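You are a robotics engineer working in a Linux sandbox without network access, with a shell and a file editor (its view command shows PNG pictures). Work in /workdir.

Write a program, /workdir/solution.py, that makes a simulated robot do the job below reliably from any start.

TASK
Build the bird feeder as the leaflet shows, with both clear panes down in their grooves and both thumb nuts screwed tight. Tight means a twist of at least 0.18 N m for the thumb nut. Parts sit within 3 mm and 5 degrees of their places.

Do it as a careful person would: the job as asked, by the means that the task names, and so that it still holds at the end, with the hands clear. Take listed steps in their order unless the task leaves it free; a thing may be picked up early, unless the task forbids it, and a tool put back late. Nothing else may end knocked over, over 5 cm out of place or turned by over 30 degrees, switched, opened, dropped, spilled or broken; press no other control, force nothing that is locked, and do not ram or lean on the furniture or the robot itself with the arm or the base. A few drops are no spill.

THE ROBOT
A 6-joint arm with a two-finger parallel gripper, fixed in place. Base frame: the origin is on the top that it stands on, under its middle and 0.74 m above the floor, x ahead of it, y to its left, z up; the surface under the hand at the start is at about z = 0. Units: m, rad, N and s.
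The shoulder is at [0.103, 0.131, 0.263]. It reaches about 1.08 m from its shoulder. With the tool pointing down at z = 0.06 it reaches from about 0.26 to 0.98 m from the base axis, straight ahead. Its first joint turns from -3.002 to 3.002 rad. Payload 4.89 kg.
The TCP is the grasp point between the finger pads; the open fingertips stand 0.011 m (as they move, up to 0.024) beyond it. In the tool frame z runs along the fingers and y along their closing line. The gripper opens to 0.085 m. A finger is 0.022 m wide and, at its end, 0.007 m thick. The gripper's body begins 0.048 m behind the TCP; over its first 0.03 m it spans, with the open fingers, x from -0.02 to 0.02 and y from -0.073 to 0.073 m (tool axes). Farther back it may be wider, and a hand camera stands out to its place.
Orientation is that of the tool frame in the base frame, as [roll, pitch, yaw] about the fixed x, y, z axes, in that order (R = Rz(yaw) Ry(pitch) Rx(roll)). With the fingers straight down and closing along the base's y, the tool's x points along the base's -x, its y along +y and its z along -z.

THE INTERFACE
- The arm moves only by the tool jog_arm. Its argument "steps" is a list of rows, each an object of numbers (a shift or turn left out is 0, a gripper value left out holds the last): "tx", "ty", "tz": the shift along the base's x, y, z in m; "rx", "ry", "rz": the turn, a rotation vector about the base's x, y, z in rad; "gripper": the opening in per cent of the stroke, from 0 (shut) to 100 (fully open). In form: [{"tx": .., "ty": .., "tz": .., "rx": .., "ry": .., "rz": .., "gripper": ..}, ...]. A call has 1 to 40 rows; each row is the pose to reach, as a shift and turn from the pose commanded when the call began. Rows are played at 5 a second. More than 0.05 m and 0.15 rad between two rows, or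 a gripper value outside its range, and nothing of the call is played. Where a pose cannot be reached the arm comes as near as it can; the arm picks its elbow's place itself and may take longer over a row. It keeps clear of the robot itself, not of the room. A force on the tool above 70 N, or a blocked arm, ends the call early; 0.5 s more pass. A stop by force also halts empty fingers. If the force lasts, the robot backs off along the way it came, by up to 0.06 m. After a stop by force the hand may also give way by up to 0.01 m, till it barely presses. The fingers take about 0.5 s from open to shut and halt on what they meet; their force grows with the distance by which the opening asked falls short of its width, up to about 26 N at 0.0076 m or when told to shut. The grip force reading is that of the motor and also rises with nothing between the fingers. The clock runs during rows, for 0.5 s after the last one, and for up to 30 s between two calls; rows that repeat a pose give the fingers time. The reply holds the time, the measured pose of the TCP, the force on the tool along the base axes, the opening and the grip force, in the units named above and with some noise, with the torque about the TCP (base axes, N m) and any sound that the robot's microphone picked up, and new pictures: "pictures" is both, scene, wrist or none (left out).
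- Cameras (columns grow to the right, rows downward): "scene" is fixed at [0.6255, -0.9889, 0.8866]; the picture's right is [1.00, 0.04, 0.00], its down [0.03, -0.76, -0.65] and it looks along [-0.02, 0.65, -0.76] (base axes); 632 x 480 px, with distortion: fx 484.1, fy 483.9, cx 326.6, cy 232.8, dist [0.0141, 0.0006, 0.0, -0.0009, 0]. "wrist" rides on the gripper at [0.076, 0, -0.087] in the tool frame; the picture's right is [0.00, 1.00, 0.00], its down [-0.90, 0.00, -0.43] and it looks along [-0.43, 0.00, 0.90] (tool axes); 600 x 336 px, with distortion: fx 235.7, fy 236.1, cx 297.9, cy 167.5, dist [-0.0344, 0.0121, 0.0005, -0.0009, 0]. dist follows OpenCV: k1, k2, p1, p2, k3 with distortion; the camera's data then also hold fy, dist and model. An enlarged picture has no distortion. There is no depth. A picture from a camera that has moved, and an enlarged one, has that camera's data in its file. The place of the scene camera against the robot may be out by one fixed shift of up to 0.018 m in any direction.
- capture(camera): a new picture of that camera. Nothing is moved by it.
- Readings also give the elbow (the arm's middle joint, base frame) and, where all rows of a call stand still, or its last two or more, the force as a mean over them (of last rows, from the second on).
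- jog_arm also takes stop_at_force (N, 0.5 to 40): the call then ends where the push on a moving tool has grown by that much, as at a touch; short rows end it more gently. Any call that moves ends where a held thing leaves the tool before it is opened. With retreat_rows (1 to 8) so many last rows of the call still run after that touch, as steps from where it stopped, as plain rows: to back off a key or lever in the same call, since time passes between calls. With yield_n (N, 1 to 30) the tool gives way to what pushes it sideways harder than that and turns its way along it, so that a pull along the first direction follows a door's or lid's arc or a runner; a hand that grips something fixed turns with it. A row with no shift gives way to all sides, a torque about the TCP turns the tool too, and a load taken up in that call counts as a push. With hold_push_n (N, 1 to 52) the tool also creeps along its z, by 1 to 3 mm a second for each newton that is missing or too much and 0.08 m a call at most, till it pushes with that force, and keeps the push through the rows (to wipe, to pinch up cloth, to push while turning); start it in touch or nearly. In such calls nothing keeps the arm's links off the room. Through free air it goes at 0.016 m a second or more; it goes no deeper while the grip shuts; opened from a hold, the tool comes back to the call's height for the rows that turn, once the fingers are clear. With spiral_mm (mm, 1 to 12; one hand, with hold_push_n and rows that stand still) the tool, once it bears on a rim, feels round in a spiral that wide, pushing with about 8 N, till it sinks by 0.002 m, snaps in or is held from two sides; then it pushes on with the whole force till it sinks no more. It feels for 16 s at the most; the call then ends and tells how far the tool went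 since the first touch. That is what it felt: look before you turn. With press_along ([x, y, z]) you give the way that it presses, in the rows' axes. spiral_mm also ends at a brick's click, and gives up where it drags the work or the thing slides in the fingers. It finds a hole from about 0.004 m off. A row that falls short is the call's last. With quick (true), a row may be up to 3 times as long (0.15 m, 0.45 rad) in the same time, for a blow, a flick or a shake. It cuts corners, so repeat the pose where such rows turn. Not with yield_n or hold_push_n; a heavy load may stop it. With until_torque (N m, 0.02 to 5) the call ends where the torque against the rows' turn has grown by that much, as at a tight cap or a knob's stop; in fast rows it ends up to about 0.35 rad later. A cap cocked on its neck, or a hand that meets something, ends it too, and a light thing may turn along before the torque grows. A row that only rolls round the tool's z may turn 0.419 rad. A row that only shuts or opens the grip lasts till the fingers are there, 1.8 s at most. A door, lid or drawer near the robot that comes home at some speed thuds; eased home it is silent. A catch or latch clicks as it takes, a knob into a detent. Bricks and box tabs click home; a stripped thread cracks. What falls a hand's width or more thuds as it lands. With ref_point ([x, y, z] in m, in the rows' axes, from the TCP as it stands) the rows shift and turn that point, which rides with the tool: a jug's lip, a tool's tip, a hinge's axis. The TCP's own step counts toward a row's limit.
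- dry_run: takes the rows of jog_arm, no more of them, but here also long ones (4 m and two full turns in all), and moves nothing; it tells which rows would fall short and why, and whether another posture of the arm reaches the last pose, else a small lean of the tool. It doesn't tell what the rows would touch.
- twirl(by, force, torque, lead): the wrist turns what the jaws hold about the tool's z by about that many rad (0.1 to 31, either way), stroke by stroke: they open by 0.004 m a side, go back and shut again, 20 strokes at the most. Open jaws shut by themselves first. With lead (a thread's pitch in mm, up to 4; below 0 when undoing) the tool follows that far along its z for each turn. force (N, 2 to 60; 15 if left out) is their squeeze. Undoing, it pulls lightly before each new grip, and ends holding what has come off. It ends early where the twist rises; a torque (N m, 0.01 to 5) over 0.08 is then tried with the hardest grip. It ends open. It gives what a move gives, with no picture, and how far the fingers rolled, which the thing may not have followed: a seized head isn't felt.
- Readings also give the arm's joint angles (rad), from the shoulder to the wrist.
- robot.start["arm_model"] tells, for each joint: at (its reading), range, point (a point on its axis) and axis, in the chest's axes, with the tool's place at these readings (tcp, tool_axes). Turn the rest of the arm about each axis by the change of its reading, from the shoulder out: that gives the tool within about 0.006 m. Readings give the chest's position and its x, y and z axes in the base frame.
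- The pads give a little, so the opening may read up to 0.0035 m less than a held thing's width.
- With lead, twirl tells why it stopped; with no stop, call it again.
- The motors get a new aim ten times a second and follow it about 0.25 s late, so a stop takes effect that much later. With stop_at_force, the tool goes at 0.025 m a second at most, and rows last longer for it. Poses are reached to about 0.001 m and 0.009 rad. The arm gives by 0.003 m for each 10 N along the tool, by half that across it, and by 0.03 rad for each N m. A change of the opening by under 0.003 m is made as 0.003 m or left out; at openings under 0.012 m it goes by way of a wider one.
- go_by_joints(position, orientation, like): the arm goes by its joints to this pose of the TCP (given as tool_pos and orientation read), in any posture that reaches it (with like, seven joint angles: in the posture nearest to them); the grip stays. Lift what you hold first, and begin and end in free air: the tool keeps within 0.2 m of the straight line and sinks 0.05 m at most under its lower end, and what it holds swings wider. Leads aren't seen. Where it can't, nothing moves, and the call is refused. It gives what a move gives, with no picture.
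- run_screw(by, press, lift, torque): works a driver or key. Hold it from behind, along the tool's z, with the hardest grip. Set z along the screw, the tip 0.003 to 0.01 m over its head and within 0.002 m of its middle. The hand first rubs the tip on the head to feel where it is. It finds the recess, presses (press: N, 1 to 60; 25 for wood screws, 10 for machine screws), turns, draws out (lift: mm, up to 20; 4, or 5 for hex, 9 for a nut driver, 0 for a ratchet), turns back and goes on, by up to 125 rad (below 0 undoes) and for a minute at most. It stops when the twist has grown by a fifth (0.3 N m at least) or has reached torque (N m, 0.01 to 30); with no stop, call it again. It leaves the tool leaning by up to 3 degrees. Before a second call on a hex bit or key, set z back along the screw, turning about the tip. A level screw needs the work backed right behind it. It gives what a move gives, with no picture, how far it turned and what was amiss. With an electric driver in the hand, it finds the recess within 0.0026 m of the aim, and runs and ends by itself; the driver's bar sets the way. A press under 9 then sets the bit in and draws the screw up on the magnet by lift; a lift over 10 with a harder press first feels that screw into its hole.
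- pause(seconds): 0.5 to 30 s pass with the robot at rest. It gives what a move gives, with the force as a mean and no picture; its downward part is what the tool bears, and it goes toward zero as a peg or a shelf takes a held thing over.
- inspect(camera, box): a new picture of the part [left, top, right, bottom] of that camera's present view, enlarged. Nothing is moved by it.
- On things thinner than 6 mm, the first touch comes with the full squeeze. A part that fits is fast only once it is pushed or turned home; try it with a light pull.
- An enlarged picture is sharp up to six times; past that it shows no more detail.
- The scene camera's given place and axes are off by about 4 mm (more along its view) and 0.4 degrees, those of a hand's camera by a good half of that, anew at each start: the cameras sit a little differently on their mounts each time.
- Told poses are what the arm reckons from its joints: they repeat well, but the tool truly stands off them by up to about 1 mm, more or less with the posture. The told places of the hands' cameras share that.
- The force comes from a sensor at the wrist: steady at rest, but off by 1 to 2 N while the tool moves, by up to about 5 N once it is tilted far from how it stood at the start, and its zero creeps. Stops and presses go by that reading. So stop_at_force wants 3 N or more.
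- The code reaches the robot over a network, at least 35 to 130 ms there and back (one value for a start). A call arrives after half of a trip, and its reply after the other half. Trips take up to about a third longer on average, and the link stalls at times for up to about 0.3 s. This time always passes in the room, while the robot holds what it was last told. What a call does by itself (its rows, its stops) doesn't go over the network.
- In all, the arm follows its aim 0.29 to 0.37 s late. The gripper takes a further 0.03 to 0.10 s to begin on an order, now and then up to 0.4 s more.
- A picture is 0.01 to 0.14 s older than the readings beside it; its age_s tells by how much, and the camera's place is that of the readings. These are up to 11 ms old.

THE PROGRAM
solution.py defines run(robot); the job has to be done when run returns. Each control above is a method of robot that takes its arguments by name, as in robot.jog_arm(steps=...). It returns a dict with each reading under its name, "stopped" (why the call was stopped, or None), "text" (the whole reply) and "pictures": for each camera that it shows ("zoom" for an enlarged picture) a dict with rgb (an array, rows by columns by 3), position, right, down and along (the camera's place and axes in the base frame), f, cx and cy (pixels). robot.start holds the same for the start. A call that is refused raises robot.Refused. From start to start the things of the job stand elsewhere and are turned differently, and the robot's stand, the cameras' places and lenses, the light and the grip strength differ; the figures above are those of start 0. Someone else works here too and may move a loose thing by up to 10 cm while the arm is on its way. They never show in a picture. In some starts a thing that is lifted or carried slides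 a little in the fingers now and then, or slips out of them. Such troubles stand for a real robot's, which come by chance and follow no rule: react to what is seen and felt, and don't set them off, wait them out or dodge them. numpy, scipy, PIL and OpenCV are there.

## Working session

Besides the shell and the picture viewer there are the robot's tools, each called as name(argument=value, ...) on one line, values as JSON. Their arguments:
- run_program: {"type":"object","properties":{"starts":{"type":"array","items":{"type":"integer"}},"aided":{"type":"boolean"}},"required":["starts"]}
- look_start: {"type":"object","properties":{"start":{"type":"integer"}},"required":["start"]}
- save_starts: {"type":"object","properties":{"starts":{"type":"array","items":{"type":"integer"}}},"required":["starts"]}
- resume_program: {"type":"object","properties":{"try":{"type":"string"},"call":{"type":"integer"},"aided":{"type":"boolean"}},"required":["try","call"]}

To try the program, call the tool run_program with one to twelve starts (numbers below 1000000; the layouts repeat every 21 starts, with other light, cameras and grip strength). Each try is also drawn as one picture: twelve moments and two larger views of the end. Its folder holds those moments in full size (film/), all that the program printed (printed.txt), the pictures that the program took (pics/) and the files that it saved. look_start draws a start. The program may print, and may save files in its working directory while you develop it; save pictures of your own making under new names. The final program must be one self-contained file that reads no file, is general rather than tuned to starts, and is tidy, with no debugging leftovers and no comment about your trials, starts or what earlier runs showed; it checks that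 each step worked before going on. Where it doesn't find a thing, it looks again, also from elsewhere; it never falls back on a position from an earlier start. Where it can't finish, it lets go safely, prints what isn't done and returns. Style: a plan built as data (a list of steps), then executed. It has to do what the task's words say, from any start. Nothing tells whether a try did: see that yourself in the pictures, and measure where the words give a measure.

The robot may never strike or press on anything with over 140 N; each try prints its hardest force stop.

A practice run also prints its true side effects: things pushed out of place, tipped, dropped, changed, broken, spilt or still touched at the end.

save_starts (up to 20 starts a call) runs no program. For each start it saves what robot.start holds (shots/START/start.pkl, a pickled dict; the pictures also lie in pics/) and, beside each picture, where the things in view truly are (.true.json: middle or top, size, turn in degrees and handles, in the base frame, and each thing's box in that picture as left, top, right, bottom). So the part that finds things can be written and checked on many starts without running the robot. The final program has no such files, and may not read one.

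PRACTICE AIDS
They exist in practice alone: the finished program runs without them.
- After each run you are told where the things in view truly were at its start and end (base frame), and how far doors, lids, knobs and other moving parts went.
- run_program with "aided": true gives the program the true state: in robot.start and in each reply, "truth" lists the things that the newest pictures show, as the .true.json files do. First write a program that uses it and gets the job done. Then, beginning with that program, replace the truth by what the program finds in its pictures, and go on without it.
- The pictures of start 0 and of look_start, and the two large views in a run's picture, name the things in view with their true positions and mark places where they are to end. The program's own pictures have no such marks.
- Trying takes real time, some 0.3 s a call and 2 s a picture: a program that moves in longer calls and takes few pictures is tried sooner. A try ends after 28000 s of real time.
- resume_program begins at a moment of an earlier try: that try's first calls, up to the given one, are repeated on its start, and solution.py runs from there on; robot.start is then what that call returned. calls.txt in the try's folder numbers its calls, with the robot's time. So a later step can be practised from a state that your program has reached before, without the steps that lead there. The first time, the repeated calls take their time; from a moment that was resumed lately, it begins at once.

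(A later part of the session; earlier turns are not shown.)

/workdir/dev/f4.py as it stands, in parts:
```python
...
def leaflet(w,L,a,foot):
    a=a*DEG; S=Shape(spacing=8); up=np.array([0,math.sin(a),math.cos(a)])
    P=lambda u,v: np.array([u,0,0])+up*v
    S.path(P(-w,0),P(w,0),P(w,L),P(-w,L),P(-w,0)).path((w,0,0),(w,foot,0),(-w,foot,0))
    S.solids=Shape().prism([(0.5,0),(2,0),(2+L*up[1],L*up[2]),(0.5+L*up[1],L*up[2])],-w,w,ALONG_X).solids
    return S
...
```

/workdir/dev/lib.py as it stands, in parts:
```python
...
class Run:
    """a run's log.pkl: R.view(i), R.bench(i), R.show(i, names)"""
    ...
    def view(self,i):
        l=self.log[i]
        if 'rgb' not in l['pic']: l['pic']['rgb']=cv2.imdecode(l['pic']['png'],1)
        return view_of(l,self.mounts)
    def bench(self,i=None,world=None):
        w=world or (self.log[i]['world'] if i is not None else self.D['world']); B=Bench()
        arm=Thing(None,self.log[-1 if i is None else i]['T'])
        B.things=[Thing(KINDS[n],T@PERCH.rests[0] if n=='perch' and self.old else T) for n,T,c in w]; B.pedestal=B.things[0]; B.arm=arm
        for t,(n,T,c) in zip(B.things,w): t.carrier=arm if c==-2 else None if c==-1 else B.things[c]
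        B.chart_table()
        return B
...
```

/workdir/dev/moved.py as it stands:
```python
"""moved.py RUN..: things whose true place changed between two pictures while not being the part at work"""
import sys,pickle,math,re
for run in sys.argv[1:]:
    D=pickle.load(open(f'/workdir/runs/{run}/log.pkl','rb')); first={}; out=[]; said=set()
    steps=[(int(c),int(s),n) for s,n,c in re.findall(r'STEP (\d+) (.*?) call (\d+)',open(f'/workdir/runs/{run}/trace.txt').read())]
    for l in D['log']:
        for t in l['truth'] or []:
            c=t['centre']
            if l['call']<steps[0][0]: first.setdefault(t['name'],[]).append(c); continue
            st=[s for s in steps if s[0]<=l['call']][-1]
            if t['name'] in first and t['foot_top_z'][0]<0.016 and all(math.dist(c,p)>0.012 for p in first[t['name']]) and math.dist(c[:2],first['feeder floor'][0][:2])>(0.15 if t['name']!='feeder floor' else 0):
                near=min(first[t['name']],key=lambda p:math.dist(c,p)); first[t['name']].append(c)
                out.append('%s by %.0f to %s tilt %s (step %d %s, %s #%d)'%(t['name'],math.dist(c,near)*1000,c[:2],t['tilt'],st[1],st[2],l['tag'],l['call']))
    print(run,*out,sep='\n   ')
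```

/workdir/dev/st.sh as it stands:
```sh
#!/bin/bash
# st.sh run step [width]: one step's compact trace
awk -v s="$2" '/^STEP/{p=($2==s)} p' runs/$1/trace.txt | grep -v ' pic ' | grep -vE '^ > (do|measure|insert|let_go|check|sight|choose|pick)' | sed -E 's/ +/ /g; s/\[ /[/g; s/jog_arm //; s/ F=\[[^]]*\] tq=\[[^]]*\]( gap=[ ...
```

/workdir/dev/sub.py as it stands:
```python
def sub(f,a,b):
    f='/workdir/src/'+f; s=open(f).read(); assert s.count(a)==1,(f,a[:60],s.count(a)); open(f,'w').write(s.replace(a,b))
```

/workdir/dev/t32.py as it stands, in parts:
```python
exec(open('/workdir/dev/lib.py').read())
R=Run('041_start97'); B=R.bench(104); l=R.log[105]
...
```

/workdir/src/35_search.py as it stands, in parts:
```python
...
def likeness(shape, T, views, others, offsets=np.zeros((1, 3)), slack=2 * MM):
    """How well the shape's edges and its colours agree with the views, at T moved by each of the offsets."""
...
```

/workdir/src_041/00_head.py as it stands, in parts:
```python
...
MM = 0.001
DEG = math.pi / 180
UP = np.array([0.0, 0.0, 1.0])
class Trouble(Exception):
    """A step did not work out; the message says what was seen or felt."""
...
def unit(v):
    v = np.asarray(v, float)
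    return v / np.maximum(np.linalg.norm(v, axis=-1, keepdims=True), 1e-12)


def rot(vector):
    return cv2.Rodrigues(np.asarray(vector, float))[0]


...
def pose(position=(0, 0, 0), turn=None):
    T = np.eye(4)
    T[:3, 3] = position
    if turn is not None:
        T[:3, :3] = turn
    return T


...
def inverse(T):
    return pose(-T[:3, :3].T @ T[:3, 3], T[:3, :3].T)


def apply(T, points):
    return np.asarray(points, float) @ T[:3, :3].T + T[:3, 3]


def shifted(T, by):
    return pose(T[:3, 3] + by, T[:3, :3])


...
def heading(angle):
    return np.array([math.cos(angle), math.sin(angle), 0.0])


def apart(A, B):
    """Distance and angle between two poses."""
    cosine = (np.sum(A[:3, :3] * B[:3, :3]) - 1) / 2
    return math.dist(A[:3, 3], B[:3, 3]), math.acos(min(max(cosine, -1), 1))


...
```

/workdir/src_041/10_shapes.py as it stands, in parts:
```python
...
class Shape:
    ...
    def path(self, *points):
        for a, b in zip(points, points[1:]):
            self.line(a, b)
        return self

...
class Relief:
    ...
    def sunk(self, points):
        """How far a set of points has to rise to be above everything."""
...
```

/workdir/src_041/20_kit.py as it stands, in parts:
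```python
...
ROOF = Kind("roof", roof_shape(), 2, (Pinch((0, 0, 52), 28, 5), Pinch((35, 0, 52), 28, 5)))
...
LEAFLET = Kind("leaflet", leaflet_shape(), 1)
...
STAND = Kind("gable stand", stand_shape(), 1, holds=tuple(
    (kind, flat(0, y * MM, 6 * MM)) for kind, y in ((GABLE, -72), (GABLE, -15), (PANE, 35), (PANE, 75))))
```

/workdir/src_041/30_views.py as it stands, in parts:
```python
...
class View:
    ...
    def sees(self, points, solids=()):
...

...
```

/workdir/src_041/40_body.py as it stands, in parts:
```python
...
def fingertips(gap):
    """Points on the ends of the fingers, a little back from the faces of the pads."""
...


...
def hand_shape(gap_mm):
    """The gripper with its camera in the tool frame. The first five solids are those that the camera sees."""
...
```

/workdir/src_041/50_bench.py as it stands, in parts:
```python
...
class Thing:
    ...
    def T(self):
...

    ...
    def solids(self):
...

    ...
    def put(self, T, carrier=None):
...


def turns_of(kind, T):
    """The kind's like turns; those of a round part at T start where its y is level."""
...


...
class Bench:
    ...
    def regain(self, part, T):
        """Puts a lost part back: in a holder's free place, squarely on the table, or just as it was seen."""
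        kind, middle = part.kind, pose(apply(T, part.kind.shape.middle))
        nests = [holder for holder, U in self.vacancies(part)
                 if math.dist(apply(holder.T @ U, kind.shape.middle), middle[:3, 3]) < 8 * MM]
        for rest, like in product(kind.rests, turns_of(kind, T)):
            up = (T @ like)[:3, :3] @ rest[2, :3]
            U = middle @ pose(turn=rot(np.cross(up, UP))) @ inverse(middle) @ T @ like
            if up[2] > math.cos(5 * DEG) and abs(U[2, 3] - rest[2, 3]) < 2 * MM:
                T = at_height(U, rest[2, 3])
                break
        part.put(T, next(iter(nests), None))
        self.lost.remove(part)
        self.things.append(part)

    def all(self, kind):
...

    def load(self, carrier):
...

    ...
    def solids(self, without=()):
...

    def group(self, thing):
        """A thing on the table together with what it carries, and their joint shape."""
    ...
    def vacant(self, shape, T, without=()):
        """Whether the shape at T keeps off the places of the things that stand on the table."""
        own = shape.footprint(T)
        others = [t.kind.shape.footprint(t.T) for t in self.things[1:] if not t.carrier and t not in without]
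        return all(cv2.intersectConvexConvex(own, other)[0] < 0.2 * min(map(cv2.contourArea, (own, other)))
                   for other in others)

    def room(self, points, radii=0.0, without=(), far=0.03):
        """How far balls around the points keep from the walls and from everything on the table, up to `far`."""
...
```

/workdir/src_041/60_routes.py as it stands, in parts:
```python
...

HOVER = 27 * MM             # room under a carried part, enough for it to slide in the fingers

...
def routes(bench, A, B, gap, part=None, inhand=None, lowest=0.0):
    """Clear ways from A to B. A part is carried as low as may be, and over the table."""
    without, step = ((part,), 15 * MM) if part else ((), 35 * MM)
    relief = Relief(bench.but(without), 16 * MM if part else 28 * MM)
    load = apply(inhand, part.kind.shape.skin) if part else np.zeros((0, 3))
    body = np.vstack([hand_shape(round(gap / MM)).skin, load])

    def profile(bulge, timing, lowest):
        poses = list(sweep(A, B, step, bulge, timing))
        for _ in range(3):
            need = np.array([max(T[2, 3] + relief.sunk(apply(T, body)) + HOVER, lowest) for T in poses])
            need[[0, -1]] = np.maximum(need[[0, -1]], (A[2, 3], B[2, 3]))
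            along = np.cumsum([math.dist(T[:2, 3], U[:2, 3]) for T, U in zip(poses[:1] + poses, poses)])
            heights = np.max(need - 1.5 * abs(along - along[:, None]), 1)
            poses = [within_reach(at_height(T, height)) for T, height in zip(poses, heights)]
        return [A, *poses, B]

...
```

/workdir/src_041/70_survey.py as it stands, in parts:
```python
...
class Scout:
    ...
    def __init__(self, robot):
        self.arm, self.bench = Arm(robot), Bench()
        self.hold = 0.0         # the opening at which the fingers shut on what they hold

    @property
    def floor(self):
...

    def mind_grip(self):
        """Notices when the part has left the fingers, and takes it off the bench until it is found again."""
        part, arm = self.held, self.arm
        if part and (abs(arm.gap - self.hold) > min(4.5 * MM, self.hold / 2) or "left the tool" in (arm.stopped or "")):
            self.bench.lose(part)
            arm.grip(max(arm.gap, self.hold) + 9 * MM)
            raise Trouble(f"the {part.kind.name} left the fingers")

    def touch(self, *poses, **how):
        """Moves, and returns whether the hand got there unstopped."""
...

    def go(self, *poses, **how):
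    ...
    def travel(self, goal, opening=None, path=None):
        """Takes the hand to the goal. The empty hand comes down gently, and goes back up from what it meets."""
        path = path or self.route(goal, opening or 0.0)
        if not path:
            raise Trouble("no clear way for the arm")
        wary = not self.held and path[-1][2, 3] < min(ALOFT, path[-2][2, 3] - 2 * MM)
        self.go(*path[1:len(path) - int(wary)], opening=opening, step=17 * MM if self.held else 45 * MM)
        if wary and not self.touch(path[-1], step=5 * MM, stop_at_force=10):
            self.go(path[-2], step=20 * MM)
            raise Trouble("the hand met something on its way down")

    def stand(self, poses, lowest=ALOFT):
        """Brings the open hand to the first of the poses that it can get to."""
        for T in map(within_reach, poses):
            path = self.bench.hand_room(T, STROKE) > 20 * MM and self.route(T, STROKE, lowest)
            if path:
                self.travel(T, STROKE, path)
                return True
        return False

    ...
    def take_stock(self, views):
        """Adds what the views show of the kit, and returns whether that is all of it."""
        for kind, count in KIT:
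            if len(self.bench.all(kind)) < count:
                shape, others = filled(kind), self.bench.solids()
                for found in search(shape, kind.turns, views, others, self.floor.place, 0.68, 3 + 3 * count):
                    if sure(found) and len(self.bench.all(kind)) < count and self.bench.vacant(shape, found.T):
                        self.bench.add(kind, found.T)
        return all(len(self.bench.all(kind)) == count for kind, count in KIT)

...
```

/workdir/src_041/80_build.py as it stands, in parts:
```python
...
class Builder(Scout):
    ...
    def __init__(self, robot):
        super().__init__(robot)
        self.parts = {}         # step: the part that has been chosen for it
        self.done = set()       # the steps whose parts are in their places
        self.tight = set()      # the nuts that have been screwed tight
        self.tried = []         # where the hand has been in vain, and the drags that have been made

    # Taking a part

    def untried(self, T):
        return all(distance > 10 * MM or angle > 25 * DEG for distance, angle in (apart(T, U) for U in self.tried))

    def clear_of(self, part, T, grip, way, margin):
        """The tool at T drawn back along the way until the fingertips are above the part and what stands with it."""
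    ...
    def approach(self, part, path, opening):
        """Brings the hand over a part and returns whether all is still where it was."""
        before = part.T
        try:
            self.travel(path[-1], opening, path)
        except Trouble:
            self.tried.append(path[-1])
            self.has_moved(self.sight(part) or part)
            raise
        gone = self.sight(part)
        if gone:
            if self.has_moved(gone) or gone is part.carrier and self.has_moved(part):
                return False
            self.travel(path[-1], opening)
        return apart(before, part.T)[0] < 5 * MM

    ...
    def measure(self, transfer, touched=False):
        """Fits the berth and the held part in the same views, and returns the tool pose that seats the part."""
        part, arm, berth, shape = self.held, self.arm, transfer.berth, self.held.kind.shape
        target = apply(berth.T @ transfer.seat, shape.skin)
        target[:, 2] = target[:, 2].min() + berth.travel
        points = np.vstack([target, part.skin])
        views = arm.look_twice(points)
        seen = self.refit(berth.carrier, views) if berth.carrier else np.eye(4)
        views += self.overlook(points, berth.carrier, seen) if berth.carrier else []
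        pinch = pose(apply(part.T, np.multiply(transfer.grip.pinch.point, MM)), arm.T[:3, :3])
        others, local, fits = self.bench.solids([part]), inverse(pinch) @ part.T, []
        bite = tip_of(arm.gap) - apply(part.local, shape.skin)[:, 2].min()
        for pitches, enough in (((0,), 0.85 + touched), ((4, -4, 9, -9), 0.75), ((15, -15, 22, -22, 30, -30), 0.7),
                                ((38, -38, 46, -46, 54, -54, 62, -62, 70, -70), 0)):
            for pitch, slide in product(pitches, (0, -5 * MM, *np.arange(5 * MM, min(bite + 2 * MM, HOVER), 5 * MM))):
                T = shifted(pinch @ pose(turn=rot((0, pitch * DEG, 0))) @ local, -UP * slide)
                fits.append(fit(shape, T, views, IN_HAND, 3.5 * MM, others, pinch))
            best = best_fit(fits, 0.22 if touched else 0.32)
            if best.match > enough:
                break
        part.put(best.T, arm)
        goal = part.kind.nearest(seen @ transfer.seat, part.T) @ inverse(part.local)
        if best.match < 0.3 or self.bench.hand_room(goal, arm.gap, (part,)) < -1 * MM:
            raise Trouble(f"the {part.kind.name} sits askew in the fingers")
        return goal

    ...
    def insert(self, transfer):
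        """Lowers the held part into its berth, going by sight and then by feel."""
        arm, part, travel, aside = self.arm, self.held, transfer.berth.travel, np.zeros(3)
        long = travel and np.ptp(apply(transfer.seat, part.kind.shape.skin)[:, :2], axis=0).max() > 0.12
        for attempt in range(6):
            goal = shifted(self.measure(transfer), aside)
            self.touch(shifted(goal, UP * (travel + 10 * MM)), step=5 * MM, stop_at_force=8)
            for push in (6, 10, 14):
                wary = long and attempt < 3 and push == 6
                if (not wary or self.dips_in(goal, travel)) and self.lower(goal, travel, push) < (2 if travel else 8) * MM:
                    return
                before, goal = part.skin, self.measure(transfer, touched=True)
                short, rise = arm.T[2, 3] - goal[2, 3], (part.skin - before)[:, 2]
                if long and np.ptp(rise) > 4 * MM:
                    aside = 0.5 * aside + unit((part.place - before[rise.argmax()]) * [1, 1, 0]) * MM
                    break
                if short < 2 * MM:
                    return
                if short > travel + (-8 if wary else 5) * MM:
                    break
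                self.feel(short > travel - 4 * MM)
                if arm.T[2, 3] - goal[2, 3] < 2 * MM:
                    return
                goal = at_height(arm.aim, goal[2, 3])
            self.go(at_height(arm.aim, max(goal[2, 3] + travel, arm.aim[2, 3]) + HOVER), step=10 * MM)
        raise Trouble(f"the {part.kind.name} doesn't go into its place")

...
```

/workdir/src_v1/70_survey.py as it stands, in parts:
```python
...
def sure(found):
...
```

```bash
cd /workdir; dev/st.sh 041_start97 14 170 | grep -v -E 'best_of|fit\[review|sure\?' | head -150; cat /tmp/bash_jobs.1000/972e31eac7b6/rc
```

```text
STEP 14 washer call 485
 > advance washer washer c485
 < choose cost 0.0 pinch (0, 0, 6.5) lean 0 open 38 berth feeder floor
 #488 n=11 d=[95.4 -272. 17.8] at [627.3 -494.5 209.6] gap=38.4 g=0 
 #489 n=34 stop_a=10 d=[0. 0. -161.6] at [627.3 -494.2 48.3] gap=38.4 g=0 
 fit[sight] washer m=0.06 n=160 moved [0.2 0.7 -0. ] [-0.0, -0.0, -0.0]
 < sight gone washer
 > find_part washer 
 #493 n=8 d=[-50. 43.3 182.2] at [578. -450.9 230.2] gap=85.1 g=0 
 #497 n=21 d=[37.5 -108.4 0. ] at [615.8 -559.6 230.5] gap=85.1 g=0 
 #501 n=24 d=[50.7 55.8 -20.6] at [665.9 -503.9 209.6] gap=85.1 g=0 
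 #502 n=14 d=[24.3 31. 20.6] at [690.1 -472.7 230.3] gap=85.1 g=0 
 > make_out washer 
 < make_out m=0.94 c=0.95 n=589 [590.8 -444.2 0.7] [-4.39, -6.37, -36.43]
 < found [590.8 -444.2 0.7] [-4.39, -6.37, -36.43] 
 > advance washer washer c505
 < choose cost 2.0 pinch (0, 0, 6.5) lean 8 open 38 berth feeder floor
 #508 n=18 d=[-98. 26.8 -20.5] at [591.8 -445.9 209.8] gap=38.0 g=0 
 #509 n=33 stop_a=10 d=[0. -0. -158.4] at [592.3 -446.2 51.8] gap=38.0 g=0 
 fit[sight] washer m=0.85 n=164 moved [-1.4 -0. 0.1] [0.02, -0.01, 0.11]
 #513 n=2 d=[0.6 0. -0.1] at [593.1 -446.3 51.8] gap=38.4 g=0 
 #514 n=7 stop_a=6 d=[0. 0. -22.4] at [593.1 -446. 28.8] gap=38.0 g=0 
 #515 n=2 d=[0. 0. 0.] at [593.1 -446. 28.9] F=[0.5 -0.7 0.8] gap=18.9 g=38 
 #517 n=24 d=[-5.6 170.7 194.8] at [587.7 -275.1 224. ] F=[-0.3 -0.1 0.1] gap=18.9 g=39 
 fit[refit] feeder floor m=0.74 n=204 moved [-0.5 0.1 0.1] [-0.06, -0.0, 0.08]
 fit[measure] washer m=0.56 n=107 moved [0.5 -0.6 -1.3] [0.01, 0.01, 0.0]
 #521 n=5 stop_a=8 d=[0. 1.3 -15.8] at [587.2 -274.1 208.2] F=[0. -0.1 0.4] gap=18.9 g=39 
 #522 n=20 stop_a=6 d=[0. 0. -32.5] at [587.4 -275. 196.2] F=[0.1 -1.9 0.9] gap=18.9 g=39 STOP row 11 (touch)
 #523 n=12 stop_a=6 d=[-0.1 1. -6. ] at [587.1 -274.7 196.4] F=[-0.5 -0.5 0.5] gap=18.9 g=39 STOP row 7 (touch)
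 fit[refit] feeder floor m=0.97 n=133 moved [0.5 0.1 0. ] [-0.01, 0.0, -0.21]
 fit[measure] washer m=0.54 n=107 moved [-0.3 -0.1 0.4] [-0.01, 1.05, 0.0]
 ! measure: the washer sits askew in the fingers
 > advance washer washer c526
 > free_hand 
 #528 n=38 d=[-60. 351.2 -139. ] at [527.7 77.3 57.5] F=[1.2 -0.5 0.3] gap=18.9 g=39 
 #529 n=6 d=[-0.5 42.6 -0.7] at [527.1 119.8 56.9] F=[1.9 -0.5 0.5] gap=18.9 g=39 
 #530 n=15 stop_a=6 d=[-0.1 -0.1 -32. ] at [527.1 119.8 30.3] F=[1.5 -0.3 0.9] gap=18.9 g=38 STOP row 13 (touch)
 #531 n=2 d=[0. 0. 0.] at [527.1 119.9 30.3] gap=30.8 g=0 
 > advance washer washer c531
 > find_part washer 
 #533 n=22 d=[-51.3 -22.7 200.3] at [475.6 96.8 230.8] gap=85.1 g=0 
 #537 n=17 d=[85.4 -47.5 -0.1] at [561.5 49.3 230.4] gap=85.1 g=0 
 > make_out washer 
 < make_out m=0.90 c=0.99 n=424 [547.7 108.9 1.6] [-29.88, -4.32, 176.98]
 < found [547.7 108.9 1.6] [-29.88, -4.32, 176.98] 
 > audit 
 #542 n=16 d=[-75.2 -318.4 64.1] at [485.7 -269. 295. ] gap=85.1 g=0 
 #546 n=25 d=[84.3 81.7 -23. ] at [570.2 -187.8 271.6] gap=85.1 g=0 
 #547 n=5 d=[9.5 12.1 22.9] at [579.3 -175.4 295. ] gap=85.1 g=0 
 fit[refit] feeder floor m=0.75 n=1420 moved [-0.5 -1.1 0.1] [-0.05, 0.02, 0.16]
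 > review 
 > advance washer washer c549
 < choose cost 3.1 pinch (0, 0, 6.5) lean 4 open 38 berth feeder floor
 #552 n=23 d=[-29.7 284.6 -84.6] at [549.9 109.2 210. ] gap=38.4 g=0 
 #553 n=33 stop_a=10 d=[0. 0. -156.3] at [550.4 109.1 53.5] gap=38.4 g=0 
 fit[sight] washer m=0.79 n=160 moved [0.2 -0.3 0.7] [-0.05, -0.02, 0.15]
 #557 n=2 d=[-0.5 0.3 0.6] at [549.1 110.1 54.4] gap=38.4 g=0 
 #558 n=8 stop_a=6 d=[0. 0. -24.2] at [549.3 110.1 30.3] gap=38.4 g=0 
 #559 n=2 d=[0. 0. 0.] at [549.3 110.2 30.5] F=[0.3 -0.5 1.2] gap=18.9 g=38 
 #561 n=38 d=[30.6 -335.9 185.7] at [580.1 -226.3 216. ] F=[0.1 0.5 0.3] gap=18.9 g=38 
 #562 n=5 d=[9.7 -36.9 5.8] at [589.9 -263.2 221.9] F=[-0.5 -0.7 0.3] gap=18.9 g=39 
 fit[refit] feeder floor m=0.89 n=206 moved [0.1 1.1 0.1] [-0.02, -0.0, -0.09]
 fit[measure] washer m=0.61 n=111 moved [0.8 0.2 -2.8] [-0.0, -3.05, 0.01]
 #566 n=4 stop_a=8 d=[1.4 1.1 -14.4] at [591.4 -262. 207.2] F=[0. -0.1 1.4] gap=18.9 g=39 
 #567 n=20 stop_a=6 d=[-0. -0. -32.5] at [592. -261.4 189.9] F=[0.4 -0.5 1.9] gap=21.6 g=38 STOP row 13 (touch)
 #568 n=12 stop_a=6 d=[-0.8 -0.7 -6. ] at [592. -261.6 189.8] F=[-0.1 -0.7 1.4] gap=21.6 g=39 STOP row 5 (touch)
 fit[refit] feeder floor m=0.89 n=193 moved [-0. 0.3 0.1] [-0.02, 0.0, 0.05]
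 fit[measure] washer m=0.66 n=160 moved [-0.7 0.1 4.1] [0.02, -3.84, 0.01]
 #572 n=2 hold_p=12,spiral=3 d=[0. 0. 0.] at [592.7 -261.7 189.7] F=[0.1 0.2 1.2] gap=21.6 g=39 STOP the tool went since the first touch: [0.0009, 0.0002, -0.0001] | row 
 #573 n=15 stop_a=10 d=[0. 0. -22.1] at [592.7 -261.7 189.7] F=[0. -0.5 1.6] gap=21.6 g=39 STOP row 6 (touch)
 #574 n=12 stop_a=10 d=[0. 0. -6.] at [592.7 -261.7 189.7] F=[0.1 -1. 1.2] gap=21.6 g=39 STOP row 8 (touch)
 fit[refit] feeder floor m=0.85 n=194 moved [0.1 -0. 0.1] [-0.03, 0.0, 0.07]
 fit[measure] washer m=0.82 n=163 moved [0.1 -0. 0.5] [-0.03, -0.66, 0.0]
 #578 n=2 hold_p=12,spiral=3 d=[0. 0. 0.] at [587.9 -263.2 189.4] F=[-0.1 -0.9 1.2] gap=21.6 g=39 STOP the tool went since the first touch: [-0.0047, -0.0017, -0.0002] | 
 #579 n=15 stop_a=14 d=[0. 0. -22.5] at [587.9 -263.2 189.3] F=[-0.7 -0.6 1. ] gap=21.6 g=39 STOP row 7 (touch)
 #580 n=12 stop_a=14 d=[0. 0. -6.] at [588. -263.3 189.3] F=[-0.8 -0.8 1.5] gap=21.6 g=39 STOP row 12 (touch)
 fit[refit] feeder floor m=0.55 n=173 moved [-2.2 1.1 -0.2] [-0.02, 0.02, -0.53]
 fit[refit] feeder floor m=0.86 n=192 moved [-0.3 0.1 0.1] [-0.02, 0.0, 0.19]
 fit[measure] washer m=0.81 n=162 moved [0.1 -0. 0.1] [-0.03, -0.14, 0.0]
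 #584 n=2 hold_p=12,spiral=3 d=[0. 0. 0.] at [587. -263.2 189.1] F=[0.2 -0.6 1.1] gap=21.6 g=38 STOP the tool went since the first touch: [-0.0012, 0.0, -0.0003] | row 2:
 #585 n=4 d=[0. 0. 27.1] at [586.8 -263. 216.5] F=[-0.2 -0.3 0.4] gap=21.6 g=39 
 fit[refit] feeder floor m=0.88 n=213 moved [-0.5 -0.7 0.2] [-0.03, 0.0, 0.02]
 fit[measure] washer m=0.80 n=162 moved [-0. -0. -0.] [-0.02, 0.19, -0.0]
 #589 n=5 stop_a=8 d=[2.4 1.5 -17. ] at [589.4 -262.4 199.2] F=[-0.2 -0.8 0.5] gap=21.6 g=39 
 #590 n=20 stop_a=6 d=[-0. 0.3 -32.4] at [589.7 -261.5 188.8] F=[0.2 -0.6 1.3] gap=21.6 g=39 STOP row 10 (touch)
 #591 n=12 stop_a=6 d=[-0.4 -0.1 -6. ] at [589.7 -261.5 188.8] F=[-0.3 -0.7 1.8] gap=21.6 g=39 STOP row 7 (touch)
 fit[refit] feeder floor m=0.89 n=186 moved [0.1 -0. 0.2] [-0.03, -0.0, -0.08]
 fit[measure] washer m=0.83 n=165 moved [0.1 0. -0. ] [-0.01, -0.07, -0.0]
 #595 n=2 hold_p=12,spiral=3 d=[0. 0. 0.] at [588.3 -265.1 188.8] F=[0.4 -0.5 0.8] gap=21.6 g=38 STOP the tool went since the first touch: [-0.0011, -0.0036, 0.0001] | ro
 #596 n=15 stop_a=10 d=[0. 0. -21.8] at [588.3 -265.1 188.8] F=[-0.3 -0.2 1.5] gap=21.6 g=38 STOP row 6 (touch)
 #597 n=12 stop_a=10 d=[0. 0. -6.] at [588.4 -265.2 188.8] F=[-0.2 -0.6 1.5] gap=21.6 g=39 STOP row 8 (touch)
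 fit[refit] feeder floor m=0.65 n=186 moved [0.8 0.4 -0.1] [0.05, -0.02, 0.82]
 fit[measure] washer m=0.97 n=120 moved [0. 0. 0.1] [-0.0, -0.09, -0.0]
 #601 n=2 hold_p=12,spiral=3 d=[0. 0. 0.] at [587.7 -265.3 188.7] F=[0.2 -0.5 1.5] gap=21.6 g=39 STOP the tool went since the first touch: [-0.0011, -0.0004, 0.0] | row 2
 #602 n=15 stop_a=14 d=[0. 0. -22.1] at [587.8 -265.3 188.6] F=[0.5 -0.7 1.8] gap=21.6 g=38 STOP row 7 (touch)
 #603 n=12 stop_a=14 d=[-0.1 0. -6. ] at [587.7 -265.4 188.6] F=[0. -0.9 1.7] gap=21.6 g=39 STOP row 12 (touch)
 fit[refit] feeder floor m=0.61 n=183 moved [-0.3 -0.5 -0. ] [0.04, -0.02, -0.07]
 fit[measure] washer m=0.97 n=120 moved [0. -0. 0.1] [0.0, -0.04, -0.0]
 ! measure: the washer sits askew in the fingers
 > advance washer washer c606
 > free_hand 
 #607 n=38 stop_a=6 d=[0. 0. -188.6] at [587.7 -265.4 188.6] F=[0.2 -0.3 1.2] gap=21.6 g=39 STOP row 2 (touch)
 #608 n=2 d=[0. 0. 0.] at [587.7 -265.3 188.6] gap=33.6 g=0 
 > advance washer washer c608
 > find_part washer 
 #610 n=13 d=[-70.1 21.3 42. ] at [517.7 -243.8 230.2] gap=85.1 g=0 
 #614 n=21 d=[60.9 -97.3 0.2] at [578.6 -341.7 230.4] gap=85.1 g=0 
 #618 n=24 d=[37.4 65.6 -20.5] at [616.1 -276.1 210.2] gap=85.1 g=0 
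 #619 n=14 d=[16.2 36. 20.5] at [631.9 -240. 230.6] gap=85.1 g=0 
 > make_out washer 
 < make_out m=0.71 c=0.43 n=178 [576.5 -272.9 141.7] [-88.59, -98.23, 82.06]
 (cpu 33 s)
 #624 n=25 d=[-125.6 -37.2 120. ] at [506.4 -276.8 350.4] gap=85.1 g=0 
 #628 n=21 d=[101.3 -53.9 0. ] at [607.9 -331.3 350.3] gap=85.1 g=0 
 #632 n=24 d=[-0. 76.4 -57.7] at [607.7 -254.5 292.9] gap=85.1 g=0 
 #633 n=14 d=[-3.9 38.3 57.8] at [603.5 -216.5 350.9] gap=85.1 g=0 
 > make_out washer 
 < make_out m=0.65 c=0.60 n=284 [574.1 -274.2 146.8] [51.19, -116.18, 61.54]
 < found [574.1 -274.2 146.8] [51.19, -116.18, 61.54] 
 > audit 
 (cpu 27 s)
 #637 n=24 d=[-117.6 -51.9 -64.1] at [486.2 -268.3 286.6] gap=85.1 g=0 
 #638 n=3 d=[-5.1 -1.5 8. ] at [481.6 -270.1 294.7] gap=85.1 g=0 
 #642 n=25 d=[84.6 81.3 -22.9] at [566.3 -188.1 271.6] gap=85.1 g=0 
 #643 n=5 d=[9.5 11.9 22.9] at [574.9 -176.7 294.5] gap=85.1 g=0 
 fit[refit] feeder floor m=0.69 n=1412 moved [0.7 -3.1 0.1] [-0.03, 0.04, -1.25]
 > review 
 > advance washer washer c645
 > drag washer 
 ! advance: no grip reaches the washer
 > advance washer washer c645
 > find_part washer 
 #647 n=19 d=[-60.5 -70.1 -64. ] at [514.3 -246.6 230.7] gap=85.1 g=0 
 #651 n=21 d=[60.3 -97.6 -0. ] at [575.2 -343.9 231. ] gap=85.1 g=0 
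 #655 n=24 d=[37.8 65.2 -20.6] at [613.2 -278.5 209.9] gap=85.1 g=0 
 #656 n=14 d=[16.5 35.7 20.6] at [629.1 -243.5 230.6] gap=85.1 g=0 
 > make_out washer 
 < make_out m=0.92 c=0.90 n=556 [575.6 -276.3 149.1] [0.58, -1.04, -135.23]
 #661 n=25 d=[-120. -35.2 133.6] at [509.4 -278. 364.4] gap=85.1 g=0 
 #665 n=21 d=[101.2 -53.9 -0. ] at [610.8 -332.3 364.2] gap=85.1 g=0 
 #669 n=24 d=[-0.1 76.3 -57.8] at [610.4 -256.3 306.7] gap=85.1 g=0 
 #670 n=14 d=[-3.9 38.3 57.7] at [606.4 -217.8 363.8] gap=85.1 g=0 
 > make_out washer 
 < make_out m=0.93 c=0.82 n=502 [575.5 -276. 148.7] [-0.17, -0.26, 44.77]
 < found [575.5 -276. 148.7] [-0.17, -0.26, 44.77] 
 > audit 
 #674 n=24 d=[-122.1 -52.9 -77.9] at [484.8 -271.1 285.9] gap=85.1 g=0 
 #675 n=3 d=[-5.4 -1.4 8.3] at [479.1 -272.4 294.9] gap=85.1 g=0 
 #679 n=25 d=[85.1 80.7 -22.9] at [563.8 -191.1 271.8] gap=85.1 g=0 
 #680 n=5 d=[9.7 11.8 22.9] at [573.9 -180. 294.5] gap=85.1 g=0 cat: /tmp/bash_jobs.1000/972e31eac7b6/rc: No such file or directory
```

```bash
cd /workdir; python3 - <<'E'
exec(open('/workdir/dev/sub.py').read())
sub('50_bench.py','''        for rest, like in product(kind.rests, turns_of(kind, T)):
            up = (T @ like)[:3, :3] @ rest[2, :3]
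            U = middle @ pose(turn=rot(np.cross(up, UP))) @ inverse(middle) @ T @ like
            if up[2] > math.cos(5 * DEG) and abs(U[2, 3] - rest[2, 3]) < 2 * MM:
''','''        could_lean = self.room(apply(T, kind.shape.skin)) < 4 * MM
        most_tilt, most_rise = (max(5 * DEG, 3 * MM / kind.shape.radius), 2 * MM) if could_lean else (26 * DEG, 5 * MM)
        for rest, like in product(kind.rests, turns_of(kind, T)):
            up = (T @ like)[:3, :3] @ rest[2, :3]
            tilt = math.acos(min(max(up[2], -1), 1))
            U = middle @ pose(turn=rot(unit(np.cross(up, UP)) * tilt)) @ inverse(middle) @ T @ like
            if tilt < most_tilt and abs(U[2, 3] - rest[2, 3]) < most_rise:
''')
sub('80_build.py','''                if arm.T[2, 3] - goal[2, 3] < 2 * MM:
                    return
''','''                if arm.T[2, 3] - goal[2, 3] < 3.5 * MM:
                    return
''')
E
ls -la dev/s?.pkl
```

```text
-rw-r--r-- 1 agent agent 549143 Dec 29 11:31 dev/sb.pkl
```

```bash
cd /workdir; cat > dev/t33.py <<'E'
import pickle,numpy as np,collections
np.set_printoptions(precision=2,suppress=True,linewidth=170)
D=pickle.load(open('dev/sa.pkl','rb'))+pickle.load(open('dev/sb.pkl','rb'))
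for k in dict.fromkeys(d['kind'] for d in D):
    tr={}
    for d in D:
        if d['kind']==k and d['d']<0.006 and not(d['run']=='041_start76' and k=='seed wedge'):
            key=(d['run'],tuple(np.round(d['F'][:2]/0.03)))
            if key not in tr or d['m']+d['c']>tr[key]['m']+tr[key]['c']: tr[key]=d
    tr=list(tr.values())
    q=lambda f:np.percentile([f(d) for d in tr],[0,5,50])
    print(k,len(tr),'m',q(lambda d:d['m']),'score',q(lambda d:d['m']+d['c']),'n/N',q(lambda d:d['n']/d['N']),'views',q(lambda d:sum(np.array(d['inpic'])>0.6)),'Ly max %.2f'%max(d['L'][1] for d in tr if d['L'] is not None),'Fx',np.percentile([d['F'][0] for d in tr],[0,100]),'Fy',np.percentile([d['F'][1] for d in tr],[0,100]))
    fa=sorted([d for d in D if d['kind']==k and d['d']>0.03 and d['vac'] and d['m']>0.36 and d['m']+d['c']>0.95],key=lambda d:-d['m']-d['c'])
    for d in fa[:7]: print('     false',d['run'],'m %.2f c %.2f n %d n/N %.2f views %d'%(d['m'],d['c'],d['n'],d['n']/d['N'],sum(np.array(d['inpic'])>0.6)),d['sure'],'F',d['F'][:2],'L',d['L'][:2])
E
python3 dev/t33.py
```

```text
roof 60 m [0.74 0.77 0.88] score [1.7  1.76 1.85] n/N [1.71 1.83 2.42] views [3. 3. 4.] Ly max 0.03 Fx [0.26 0.45] Fy [-0.06  0.11]
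gable stand 60 m [0.64 0.65 0.72] score [1.5  1.55 1.62] n/N [1.29 1.43 1.65] views [4.   4.95 5.  ] Ly max -0.04 Fx [-0.33 -0.25] Fy [-0.07  0.09]
peg block 61 m [0.83 0.85 0.9 ] score [1.53 1.62 1.68] n/N [2.12 2.13 2.51] views [4. 4. 6.] Ly max -0.24 Fx [0.11 0.26] Fy [-0.26 -0.06]
perch rack 60 m [0.76 0.78 0.83] score [1.59 1.68 1.77] n/N [2.38 2.41 2.61] views [4. 4. 6.] Ly max -0.33 Fx [-0.02  0.13] Fy [-0.23 -0.16]
water dish 120 m [0.53 0.57 0.7 ] score [1.18 1.37 1.54] n/N [0.92 1.44 2.54] views [1.   1.95 4.  ] Ly max -0.03 Fx [-0.43 -0.09] Fy [-0.3   0.16]
suet roll 120 m [0.77 0.79 0.87] score [1.66 1.73 1.81] n/N [0.85 0.93 2.47] views [1. 1. 3.] Ly max -0.14 Fx [0.18 0.52] Fy [-0.31 -0.02]
     false 025_start56 m 0.36 c 0.83 n 71 n/N 0.23 views 0 False F [-0.67  0.27] L [-0.68  0.07]
     false 021_start38 m 0.44 c 0.64 n 105 n/N 0.34 views 0 False F [-0.66  0.24] L [-0.69  0.11]
     false 041_start97 m 0.47 c 0.60 n 28 n/N 0.09 views 0 False F [-0.7   0.01] L [-0.74 -0.25]
seed wedge 59 m [0.72 0.82 0.94] score [1.53 1.76 1.91] n/N [2.48 2.49 2.97] views [4. 5. 6.] Ly max -0.27 Fx [-0.22 -0.08] Fy [-0.25 -0.14]
     false 025_start47 m 0.51 c 0.95 n 46 n/N 0.21 views 0 False F [-0.66  0.18] L [-0.7  -0.15]
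     false 029_start68 m 0.44 c 0.85 n 72 n/N 0.32 views 0 True F [-0.65  0.25] L [-0.71 -0.09]
     false 021_start27 m 0.42 c 0.83 n 17 n/N 0.08 views 0 False F [0.51 0.33] L [0.45 0.3 ]
     false 041_start76 m 0.74 c 0.50 n 690 n/N 3.08 views 6 True F [-0.13 -0.2 ] L [-0.14 -0.38]
thumb nut 120 m [0.68 0.74 0.86] score [1.34 1.45 1.69] n/N [0.78 1.49 1.97] views [2. 3. 5.] Ly max -0.04 Fx [0.01 0.49] Fy [-0.31  0.15]
washer 120 m [0.61 0.72 0.88] score [1.5  1.65 1.85] n/N [0.64 1.21 2.4 ] views [1. 2. 4.] Ly max -0.03 Fx [-0.07  0.46] Fy [-0.31  0.16]
     false 029_start66 m 0.80 c 0.66 n 37 n/N 0.26 views 0 False F [-0.57 -0.04] L [-0.58 -0.17]
     false 041_start93 m 0.75 c 0.46 n 48 n/N 0.34 views 0 False F [-0.59 -0.01] L [-0.45 -0.34]
     false 041_start85 m 0.67 c 0.53 n 81 n/N 0.58 views 0 True F [-0.55 -0.1 ] L [-0.57 -0.2 ]
     false 026_start28 m 0.52 c 0.67 n 34 n/N 0.24 views 0 False F [-0.58  0.02] L [-0.61 -0.1 ]
     false 029_start72 m 0.56 c 0.57 n 137 n/N 0.98 views 2 True F [-0.51 -0.12] L [-0.34 -0.42]
     false 025_start55 m 0.52 c 0.60 n 51 n/N 0.36 views 1 False F [-0.55 -0.02] L [-0.59 -0.24]
     false 029_start73 m 0.54 c 0.56 n 48 n/N 0.34 views 0 False F [-0.45 -0.2 ] L [-0.45 -0.29]
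```

```bash
cd /workdir; python3 dev/moved.py $(ls runs | grep -E '^(021|025|026|041)_') 2>&1 | grep -v '^0' | sed -E 's/^ +//' | awk '{print}' | cut -c1-130 | sort | head -90
```

```text
feeder floor by 35 to [0.532, -0.222] tilt 0 (step 8 suet roll, measure #265)
hopper pane by 14 to [0.36, -0.084] tilt 4 (step 11 pane, find_part #355)
sealing washer by 28 to [0.667, -0.197] tilt 0 (step 14 washer, sight #338)
sealing washer by 540 to [0.547, 0.109] tilt 0 (step 14 washer, find_part #534)
sealing washer by 55 to [0.688, -0.216] tilt 0 (step 14 washer, sight #337)
sealing washer by 62 to [0.591, -0.444] tilt 0 (step 8 suet roll, measure #265)
sealing washer by 74 to [0.76, -0.59] tilt 0 (step 14 washer, sight #366)
seed wedge by 52 to [0.35, 0.341] tilt 0 (step 0 seed wedge, sight #32)
seed wedge by 54 to [0.282, -0.295] tilt 0 (step 0 seed wedge, sight #32)
seed wedge by 59 to [0.347, -0.298] tilt 0 (step 0 seed wedge, sight #32)
suet peg by 131 to [0.423, -0.429] tilt 0 (step 6 suet peg, find_part #215)
suet peg by 408 to [0.409, -0.165] tilt 1 (step 8 suet roll, measure #265)
suet roll by 12 to [0.553, -0.663] tilt 0 (step 7 suet roll, find_part #281)
suet roll by 27 to [0.589, -0.628] tilt 0 (step 8 suet roll, find_part #248)
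suet roll by 28 to [0.545, -0.658] tilt 0 (step 8 suet roll, find_part #252)
suet roll by 30 to [0.563, -0.68] tilt 0 (step 7 suet roll, find_part #195)
suet roll by 429 to [0.328, -0.301] tilt 0 (step 7 suet roll, find_part #226)
suet roll by 537 to [0.353, -0.374] tilt 0 (step 7 suet roll, find_part #341)
suet roll by 55 to [0.82, -0.63] tilt 0 (step 7 suet roll, sight #181)
suet roll by 68 to [0.709, -0.644] tilt 26 (step 8 suet roll, find_part #268)
suet roll by 757 to [0.542, 0.111] tilt 0 (step 8 suet roll, find_part #276)
suet roll by 98 to [0.666, -0.724] tilt 0 (step 8 suet roll, sight #205)
water dish by 105 to [0.285, -0.301] tilt 72 (step 3 water dish, find_part #109)
water dish by 120 to [0.341, -0.295] tilt 0 (step 3 water dish, find_part #110)
water dish by 205 to [0.471, -0.101] tilt 0 (step 8 suet roll, measure #265)
water dish by 33 to [0.277, -0.194] tilt 0 (step 4 water dish, sight #120)
water dish by 64 to [0.254, -0.357] tilt 0 (step 4 water dish, sight #168)
water dish by 68 to [0.252, -0.323] tilt 0 (step 4 water dish, sight #120)
water dish by 85 to [0.378, 0.059] tilt 0 (step 3 water dish, sight #101)
water dish by 91 to [0.169, -0.119] tilt 0 (step 3 water dish, sight #102)
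```

```bash
cd /workdir; python3 - <<'E'
exec(open('/workdir/dev/sub.py').read())
sub('70_survey.py','''        self.hold = 0.0         # the opening at which the fingers shut on what they hold
''','''        self.hold = 0.0         # the opening at which the fingers shut on what they hold
        self.tried = []         # where the hand has been in vain, and the drags that have been made
''')
sub('80_build.py','''        self.tried = []         # where the hand has been in vain, and the drags that have been made
''','')
sub('80_build.py','''    def untried(self, T):
        return all(distance > 10 * MM or angle > 25 * DEG for distance, angle in (apart(T, U) for U in self.tried))

''','')
sub('80_build.py','''            self.tried.append(path[-1])
''','')
sub('70_survey.py','''    def mind_grip(self):''','''    def untried(self, T):
        return all(distance > 10 * MM or angle > 25 * DEG for distance, angle in (apart(T, U) for U in self.tried))

    def mind_grip(self):''')
sub('70_survey.py','''        """Takes the hand to the goal. The empty hand comes down gently, and goes back up from what it meets."""''',
'''        """Takes the hand to the goal, and back from what it meets. The empty hand comes down gently."""''')
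sub('70_survey.py','''        self.go(*path[1:len(path) - int(wary)], opening=opening, step=17 * MM if self.held else 45 * MM)
        if wary and not self.touch(path[-1], step=5 * MM, stop_at_force=10):
            self.go(path[-2], step=20 * MM)
            raise Trouble("the hand met something on its way down")
''','''        arrived = self.touch(*path[1:len(path) - int(wary)], opening=opening, step=17 * MM if self.held else 45 * MM)
        if not arrived or wary and not self.touch(path[-1], step=5 * MM, stop_at_force=10):
            why, passed = self.arm.stopped, max(1, np.argmin([apart(T, self.arm.T)[0] for T in path]))
            self.tried.append(goal)
            self.touch(*path[:passed][:-4:-1], step=17 * MM)
            raise Trouble(f"the arm didn't get through: {why}")
''')
sub('70_survey.py','''        for T in map(within_reach, poses):
''','''        for T in filter(self.untried, map(within_reach, poses)):
''')
sub('70_survey.py','''                    if sure(found) and len(self.bench.all(kind)) < count and self.bench.vacant(shape, found.T):
''','''                    wanted = len(self.bench.all(kind)) < count and self.bench.vacant(shape, found.T)
                    if wanted and sure(found) and found.count > 0.6 * len(shape.edges):
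''')
sub('50_bench.py','''        """Whether the shape at T keeps off the places of the things that stand on the table."""
''','''        """Whether the shape at T keeps off the places of the things on the table, and isn't behind the leaflet."""
        if any(apply(inverse(leaflet.T), T[:3, 3])[1] > 0.15 for leaflet in self.all(LEAFLET)):
            return False
''')
sub('60_routes.py','''    body = np.vstack([hand_shape(round(gap / MM)).skin, load])
''','''    body = np.vstack([hand_shape(round(gap / MM)).skin, load])
    slide = apply(A, load)[:, 2].max() - apply(A, fingertips(gap))[:, 2].min() if part else 0.0
    clearance = np.clip(slide + 6 * MM, HOVER, 40 * MM)
''')
sub('60_routes.py','''relief.sunk(apply(T, body)) + HOVER, lowest)''','''relief.sunk(apply(T, body)) + clearance, lowest)''')
sub('60_routes.py','''HOVER = 27 * MM             # room under a carried part, enough for it to slide in the fingers''','''HOVER = 27 * MM             # the least room under a carried part, which may slide down in the fingers''')
sub('80_build.py','''min(bite + 2 * MM, HOVER), 5 * MM))):''','''min(bite + 2 * MM, 32 * MM), 5 * MM))):''')
E
cat > dev/t34.py <<'E'
exec(open('/workdir/dev/lib.py').read())
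rng=np.random.default_rng(0)
for run in sys.argv[1:]:
    R=Run(run); idx=[i for i,l in enumerate(R.log) if l['tag']=='sight' and l['cam']=='scene']
    for i in idx[::3]:
        B=R.bench(i); views=[R.view(i-2),R.view(i)]; row=[]
        for thing in (B.things[1],B.all(STAND)[0],B.all(ROOF)[0]):
            T0=thing.T; res=[]
            if thing.carrier: continue
            for d in (0,0.02,0.04,0.07,0.1):
                thing.put(shifted(T0,heading(rng.uniform(0,7))*d))
                things,shape=B.group(thing); others,paint=B.solids(things),apply(thing.T,shape.paint[shape.colour])
                clear=[v for v in views if v.sees(paint,others).mean()>0.7]
                res.append('%.2f/%.2f'%tuple(likeness(shape,thing.T,clear,others,slack=3*MM)[:,0]) if clear else '   --    ')
            thing.put(T0); row.append(thing.kind.name[:5]+' '+' '.join(res))
        print(i,*row,sep=' | ')
E
python3 dev/t34.py 041_start77 041_start80 041_start86
```

```text
15 | feede    --        --        --        --        --     | gable    --        --        --        --        --     | roof 0.78/1.00 0.44/0.48 0.37/-0.38 0.29/-0.15 0.04/-0.18
48 | feede 0.64/0.70 0.37/0.24 0.40/0.74    --        --     | gable    --        --        --        --        --     | roof 0.79/1.00 0.54/0.94 0.43/0.76 0.13/-0.22 0.14/-0.24
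75 | feede 0.66/0.79 0.40/0.53 0.23/0.20 0.22/0.25 0.26/0.36 | gable 0.62/0.68 0.38/0.67 0.24/-0.10 0.22/0.08    --     | roof    --     0.43/0.93    --     0.21/0.77 0.28/0.45
102 | feede 0.63/0.58 0.27/0.17 0.34/0.15 0.20/0.03 0.17/0.05 | gable 0.61/0.75 0.28/0.58 0.29/-0.32 0.28/0.22 0.10/-0.82 | roof 0.78/1.00 0.53/0.95 0.34/0.08 0.16/0.23 0.21/-0.01
129 | feede 0.64/0.48 0.36/0.11 0.32/0.07 0.21/0.14    --     | gable 0.72/0.95 0.46/0.68 0.27/0.64 0.16/-0.35 0.24/0.28 | roof 0.79/1.00 0.48/0.65 0.40/0.88 0.30/0.14 0.21/0.45
156 | feede 0.64/0.52 0.32/0.23 0.25/0.13 0.25/0.05 0.17/0.18 | gable 0.70/0.98 0.55/0.97    --     0.01/-0.12    --    
15 | feede 0.54/1.00 0.20/0.54 0.17/1.00 0.17/0.69 0.08/0.33 | gable 0.52/0.66 0.45/0.97 0.20/0.46    --     0.14/0.25 | roof 0.80/1.00 0.50/0.75 0.40/0.59 0.18/0.38 0.31/0.18
42 | feede 0.60/0.97 0.28/0.55 0.26/0.56 0.20/0.46 0.12/0.15 | gable 0.58/0.78 0.41/0.85 0.27/0.54 0.18/0.32 0.40/0.09 | roof 0.80/1.00 0.45/0.74 0.27/0.40 0.15/0.41 0.20/0.19
69 | feede    --        --        --        --        --     | gable    --        --        --        --        --     | roof 0.80/1.00 0.38/0.72 0.38/0.33 0.18/0.36 0.04/-0.13
99 | feede 0.61/0.65 0.31/0.50 0.18/0.29 0.18/0.29 0.17/0.03 | gable 0.59/0.91 0.19/0.45 0.30/-0.17 0.21/0.39 0.22/-0.07 | roof 0.80/1.00 0.48/0.71 0.37/0.61 0.21/0.31 0.16/-0.14
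132 | feede 0.65/0.50 0.43/0.42 0.21/0.23 0.13/0.02 0.10/0.28 | gable 0.71/0.82 0.45/0.75 0.35/0.45 0.19/0.08 0.29/0.24 | roof 0.79/1.00 0.50/0.74 0.36/0.56 0.34/0.37 0.19/0.32
165 | feede    --        --        --        --        --     | gable 0.65/0.83 0.43/0.95    --        --     0.04/-0.47
15 | feede    --        --        --        --     0.06/0.44 | gable    --        --        --        --        --     | roof 0.70/1.00 0.13/0.62 0.21/0.37 0.15/0.16 0.14/0.06
60 | feede    --        --     0.15/0.65    --        --     | gable    --        --        --        --        --     | roof 0.69/1.00 0.15/0.65 0.14/0.52 0.21/-0.14 0.19/0.10
87 | feede    --        --        --        --        --     | gable    --        --        --        --        --     | roof    --        --        --        --     0.00/0.02
125 | feede    --        --        --        --        --     | gable    --        --        --        --        --     | roof 0.72/1.00 0.24/0.10 0.23/0.27 0.16/-0.08 0.22/0.14
152 | feede 0.58/0.64 0.37/0.47 0.26/0.30 0.18/0.26    --     | gable 0.63/0.86 0.50/0.81 0.29/0.10 0.18/-0.05 0.05/-0.01 | roof 0.70/0.99 0.18/0.63 0.35/0.64 0.18/0.39 0.20/0.29
185 | feede 0.67/0.47 0.31/0.30 0.26/0.17 0.14/0.01 0.10/0.02 | gable 0.67/0.89 0.41/0.42 0.28/0.38 0.07/0.01 0.04/-0.32
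215 | feede    --        --        --        --        --     | gable 0.67/1.00 0.41/0.34 0.20/0.28    --     0.04/-0.36
```

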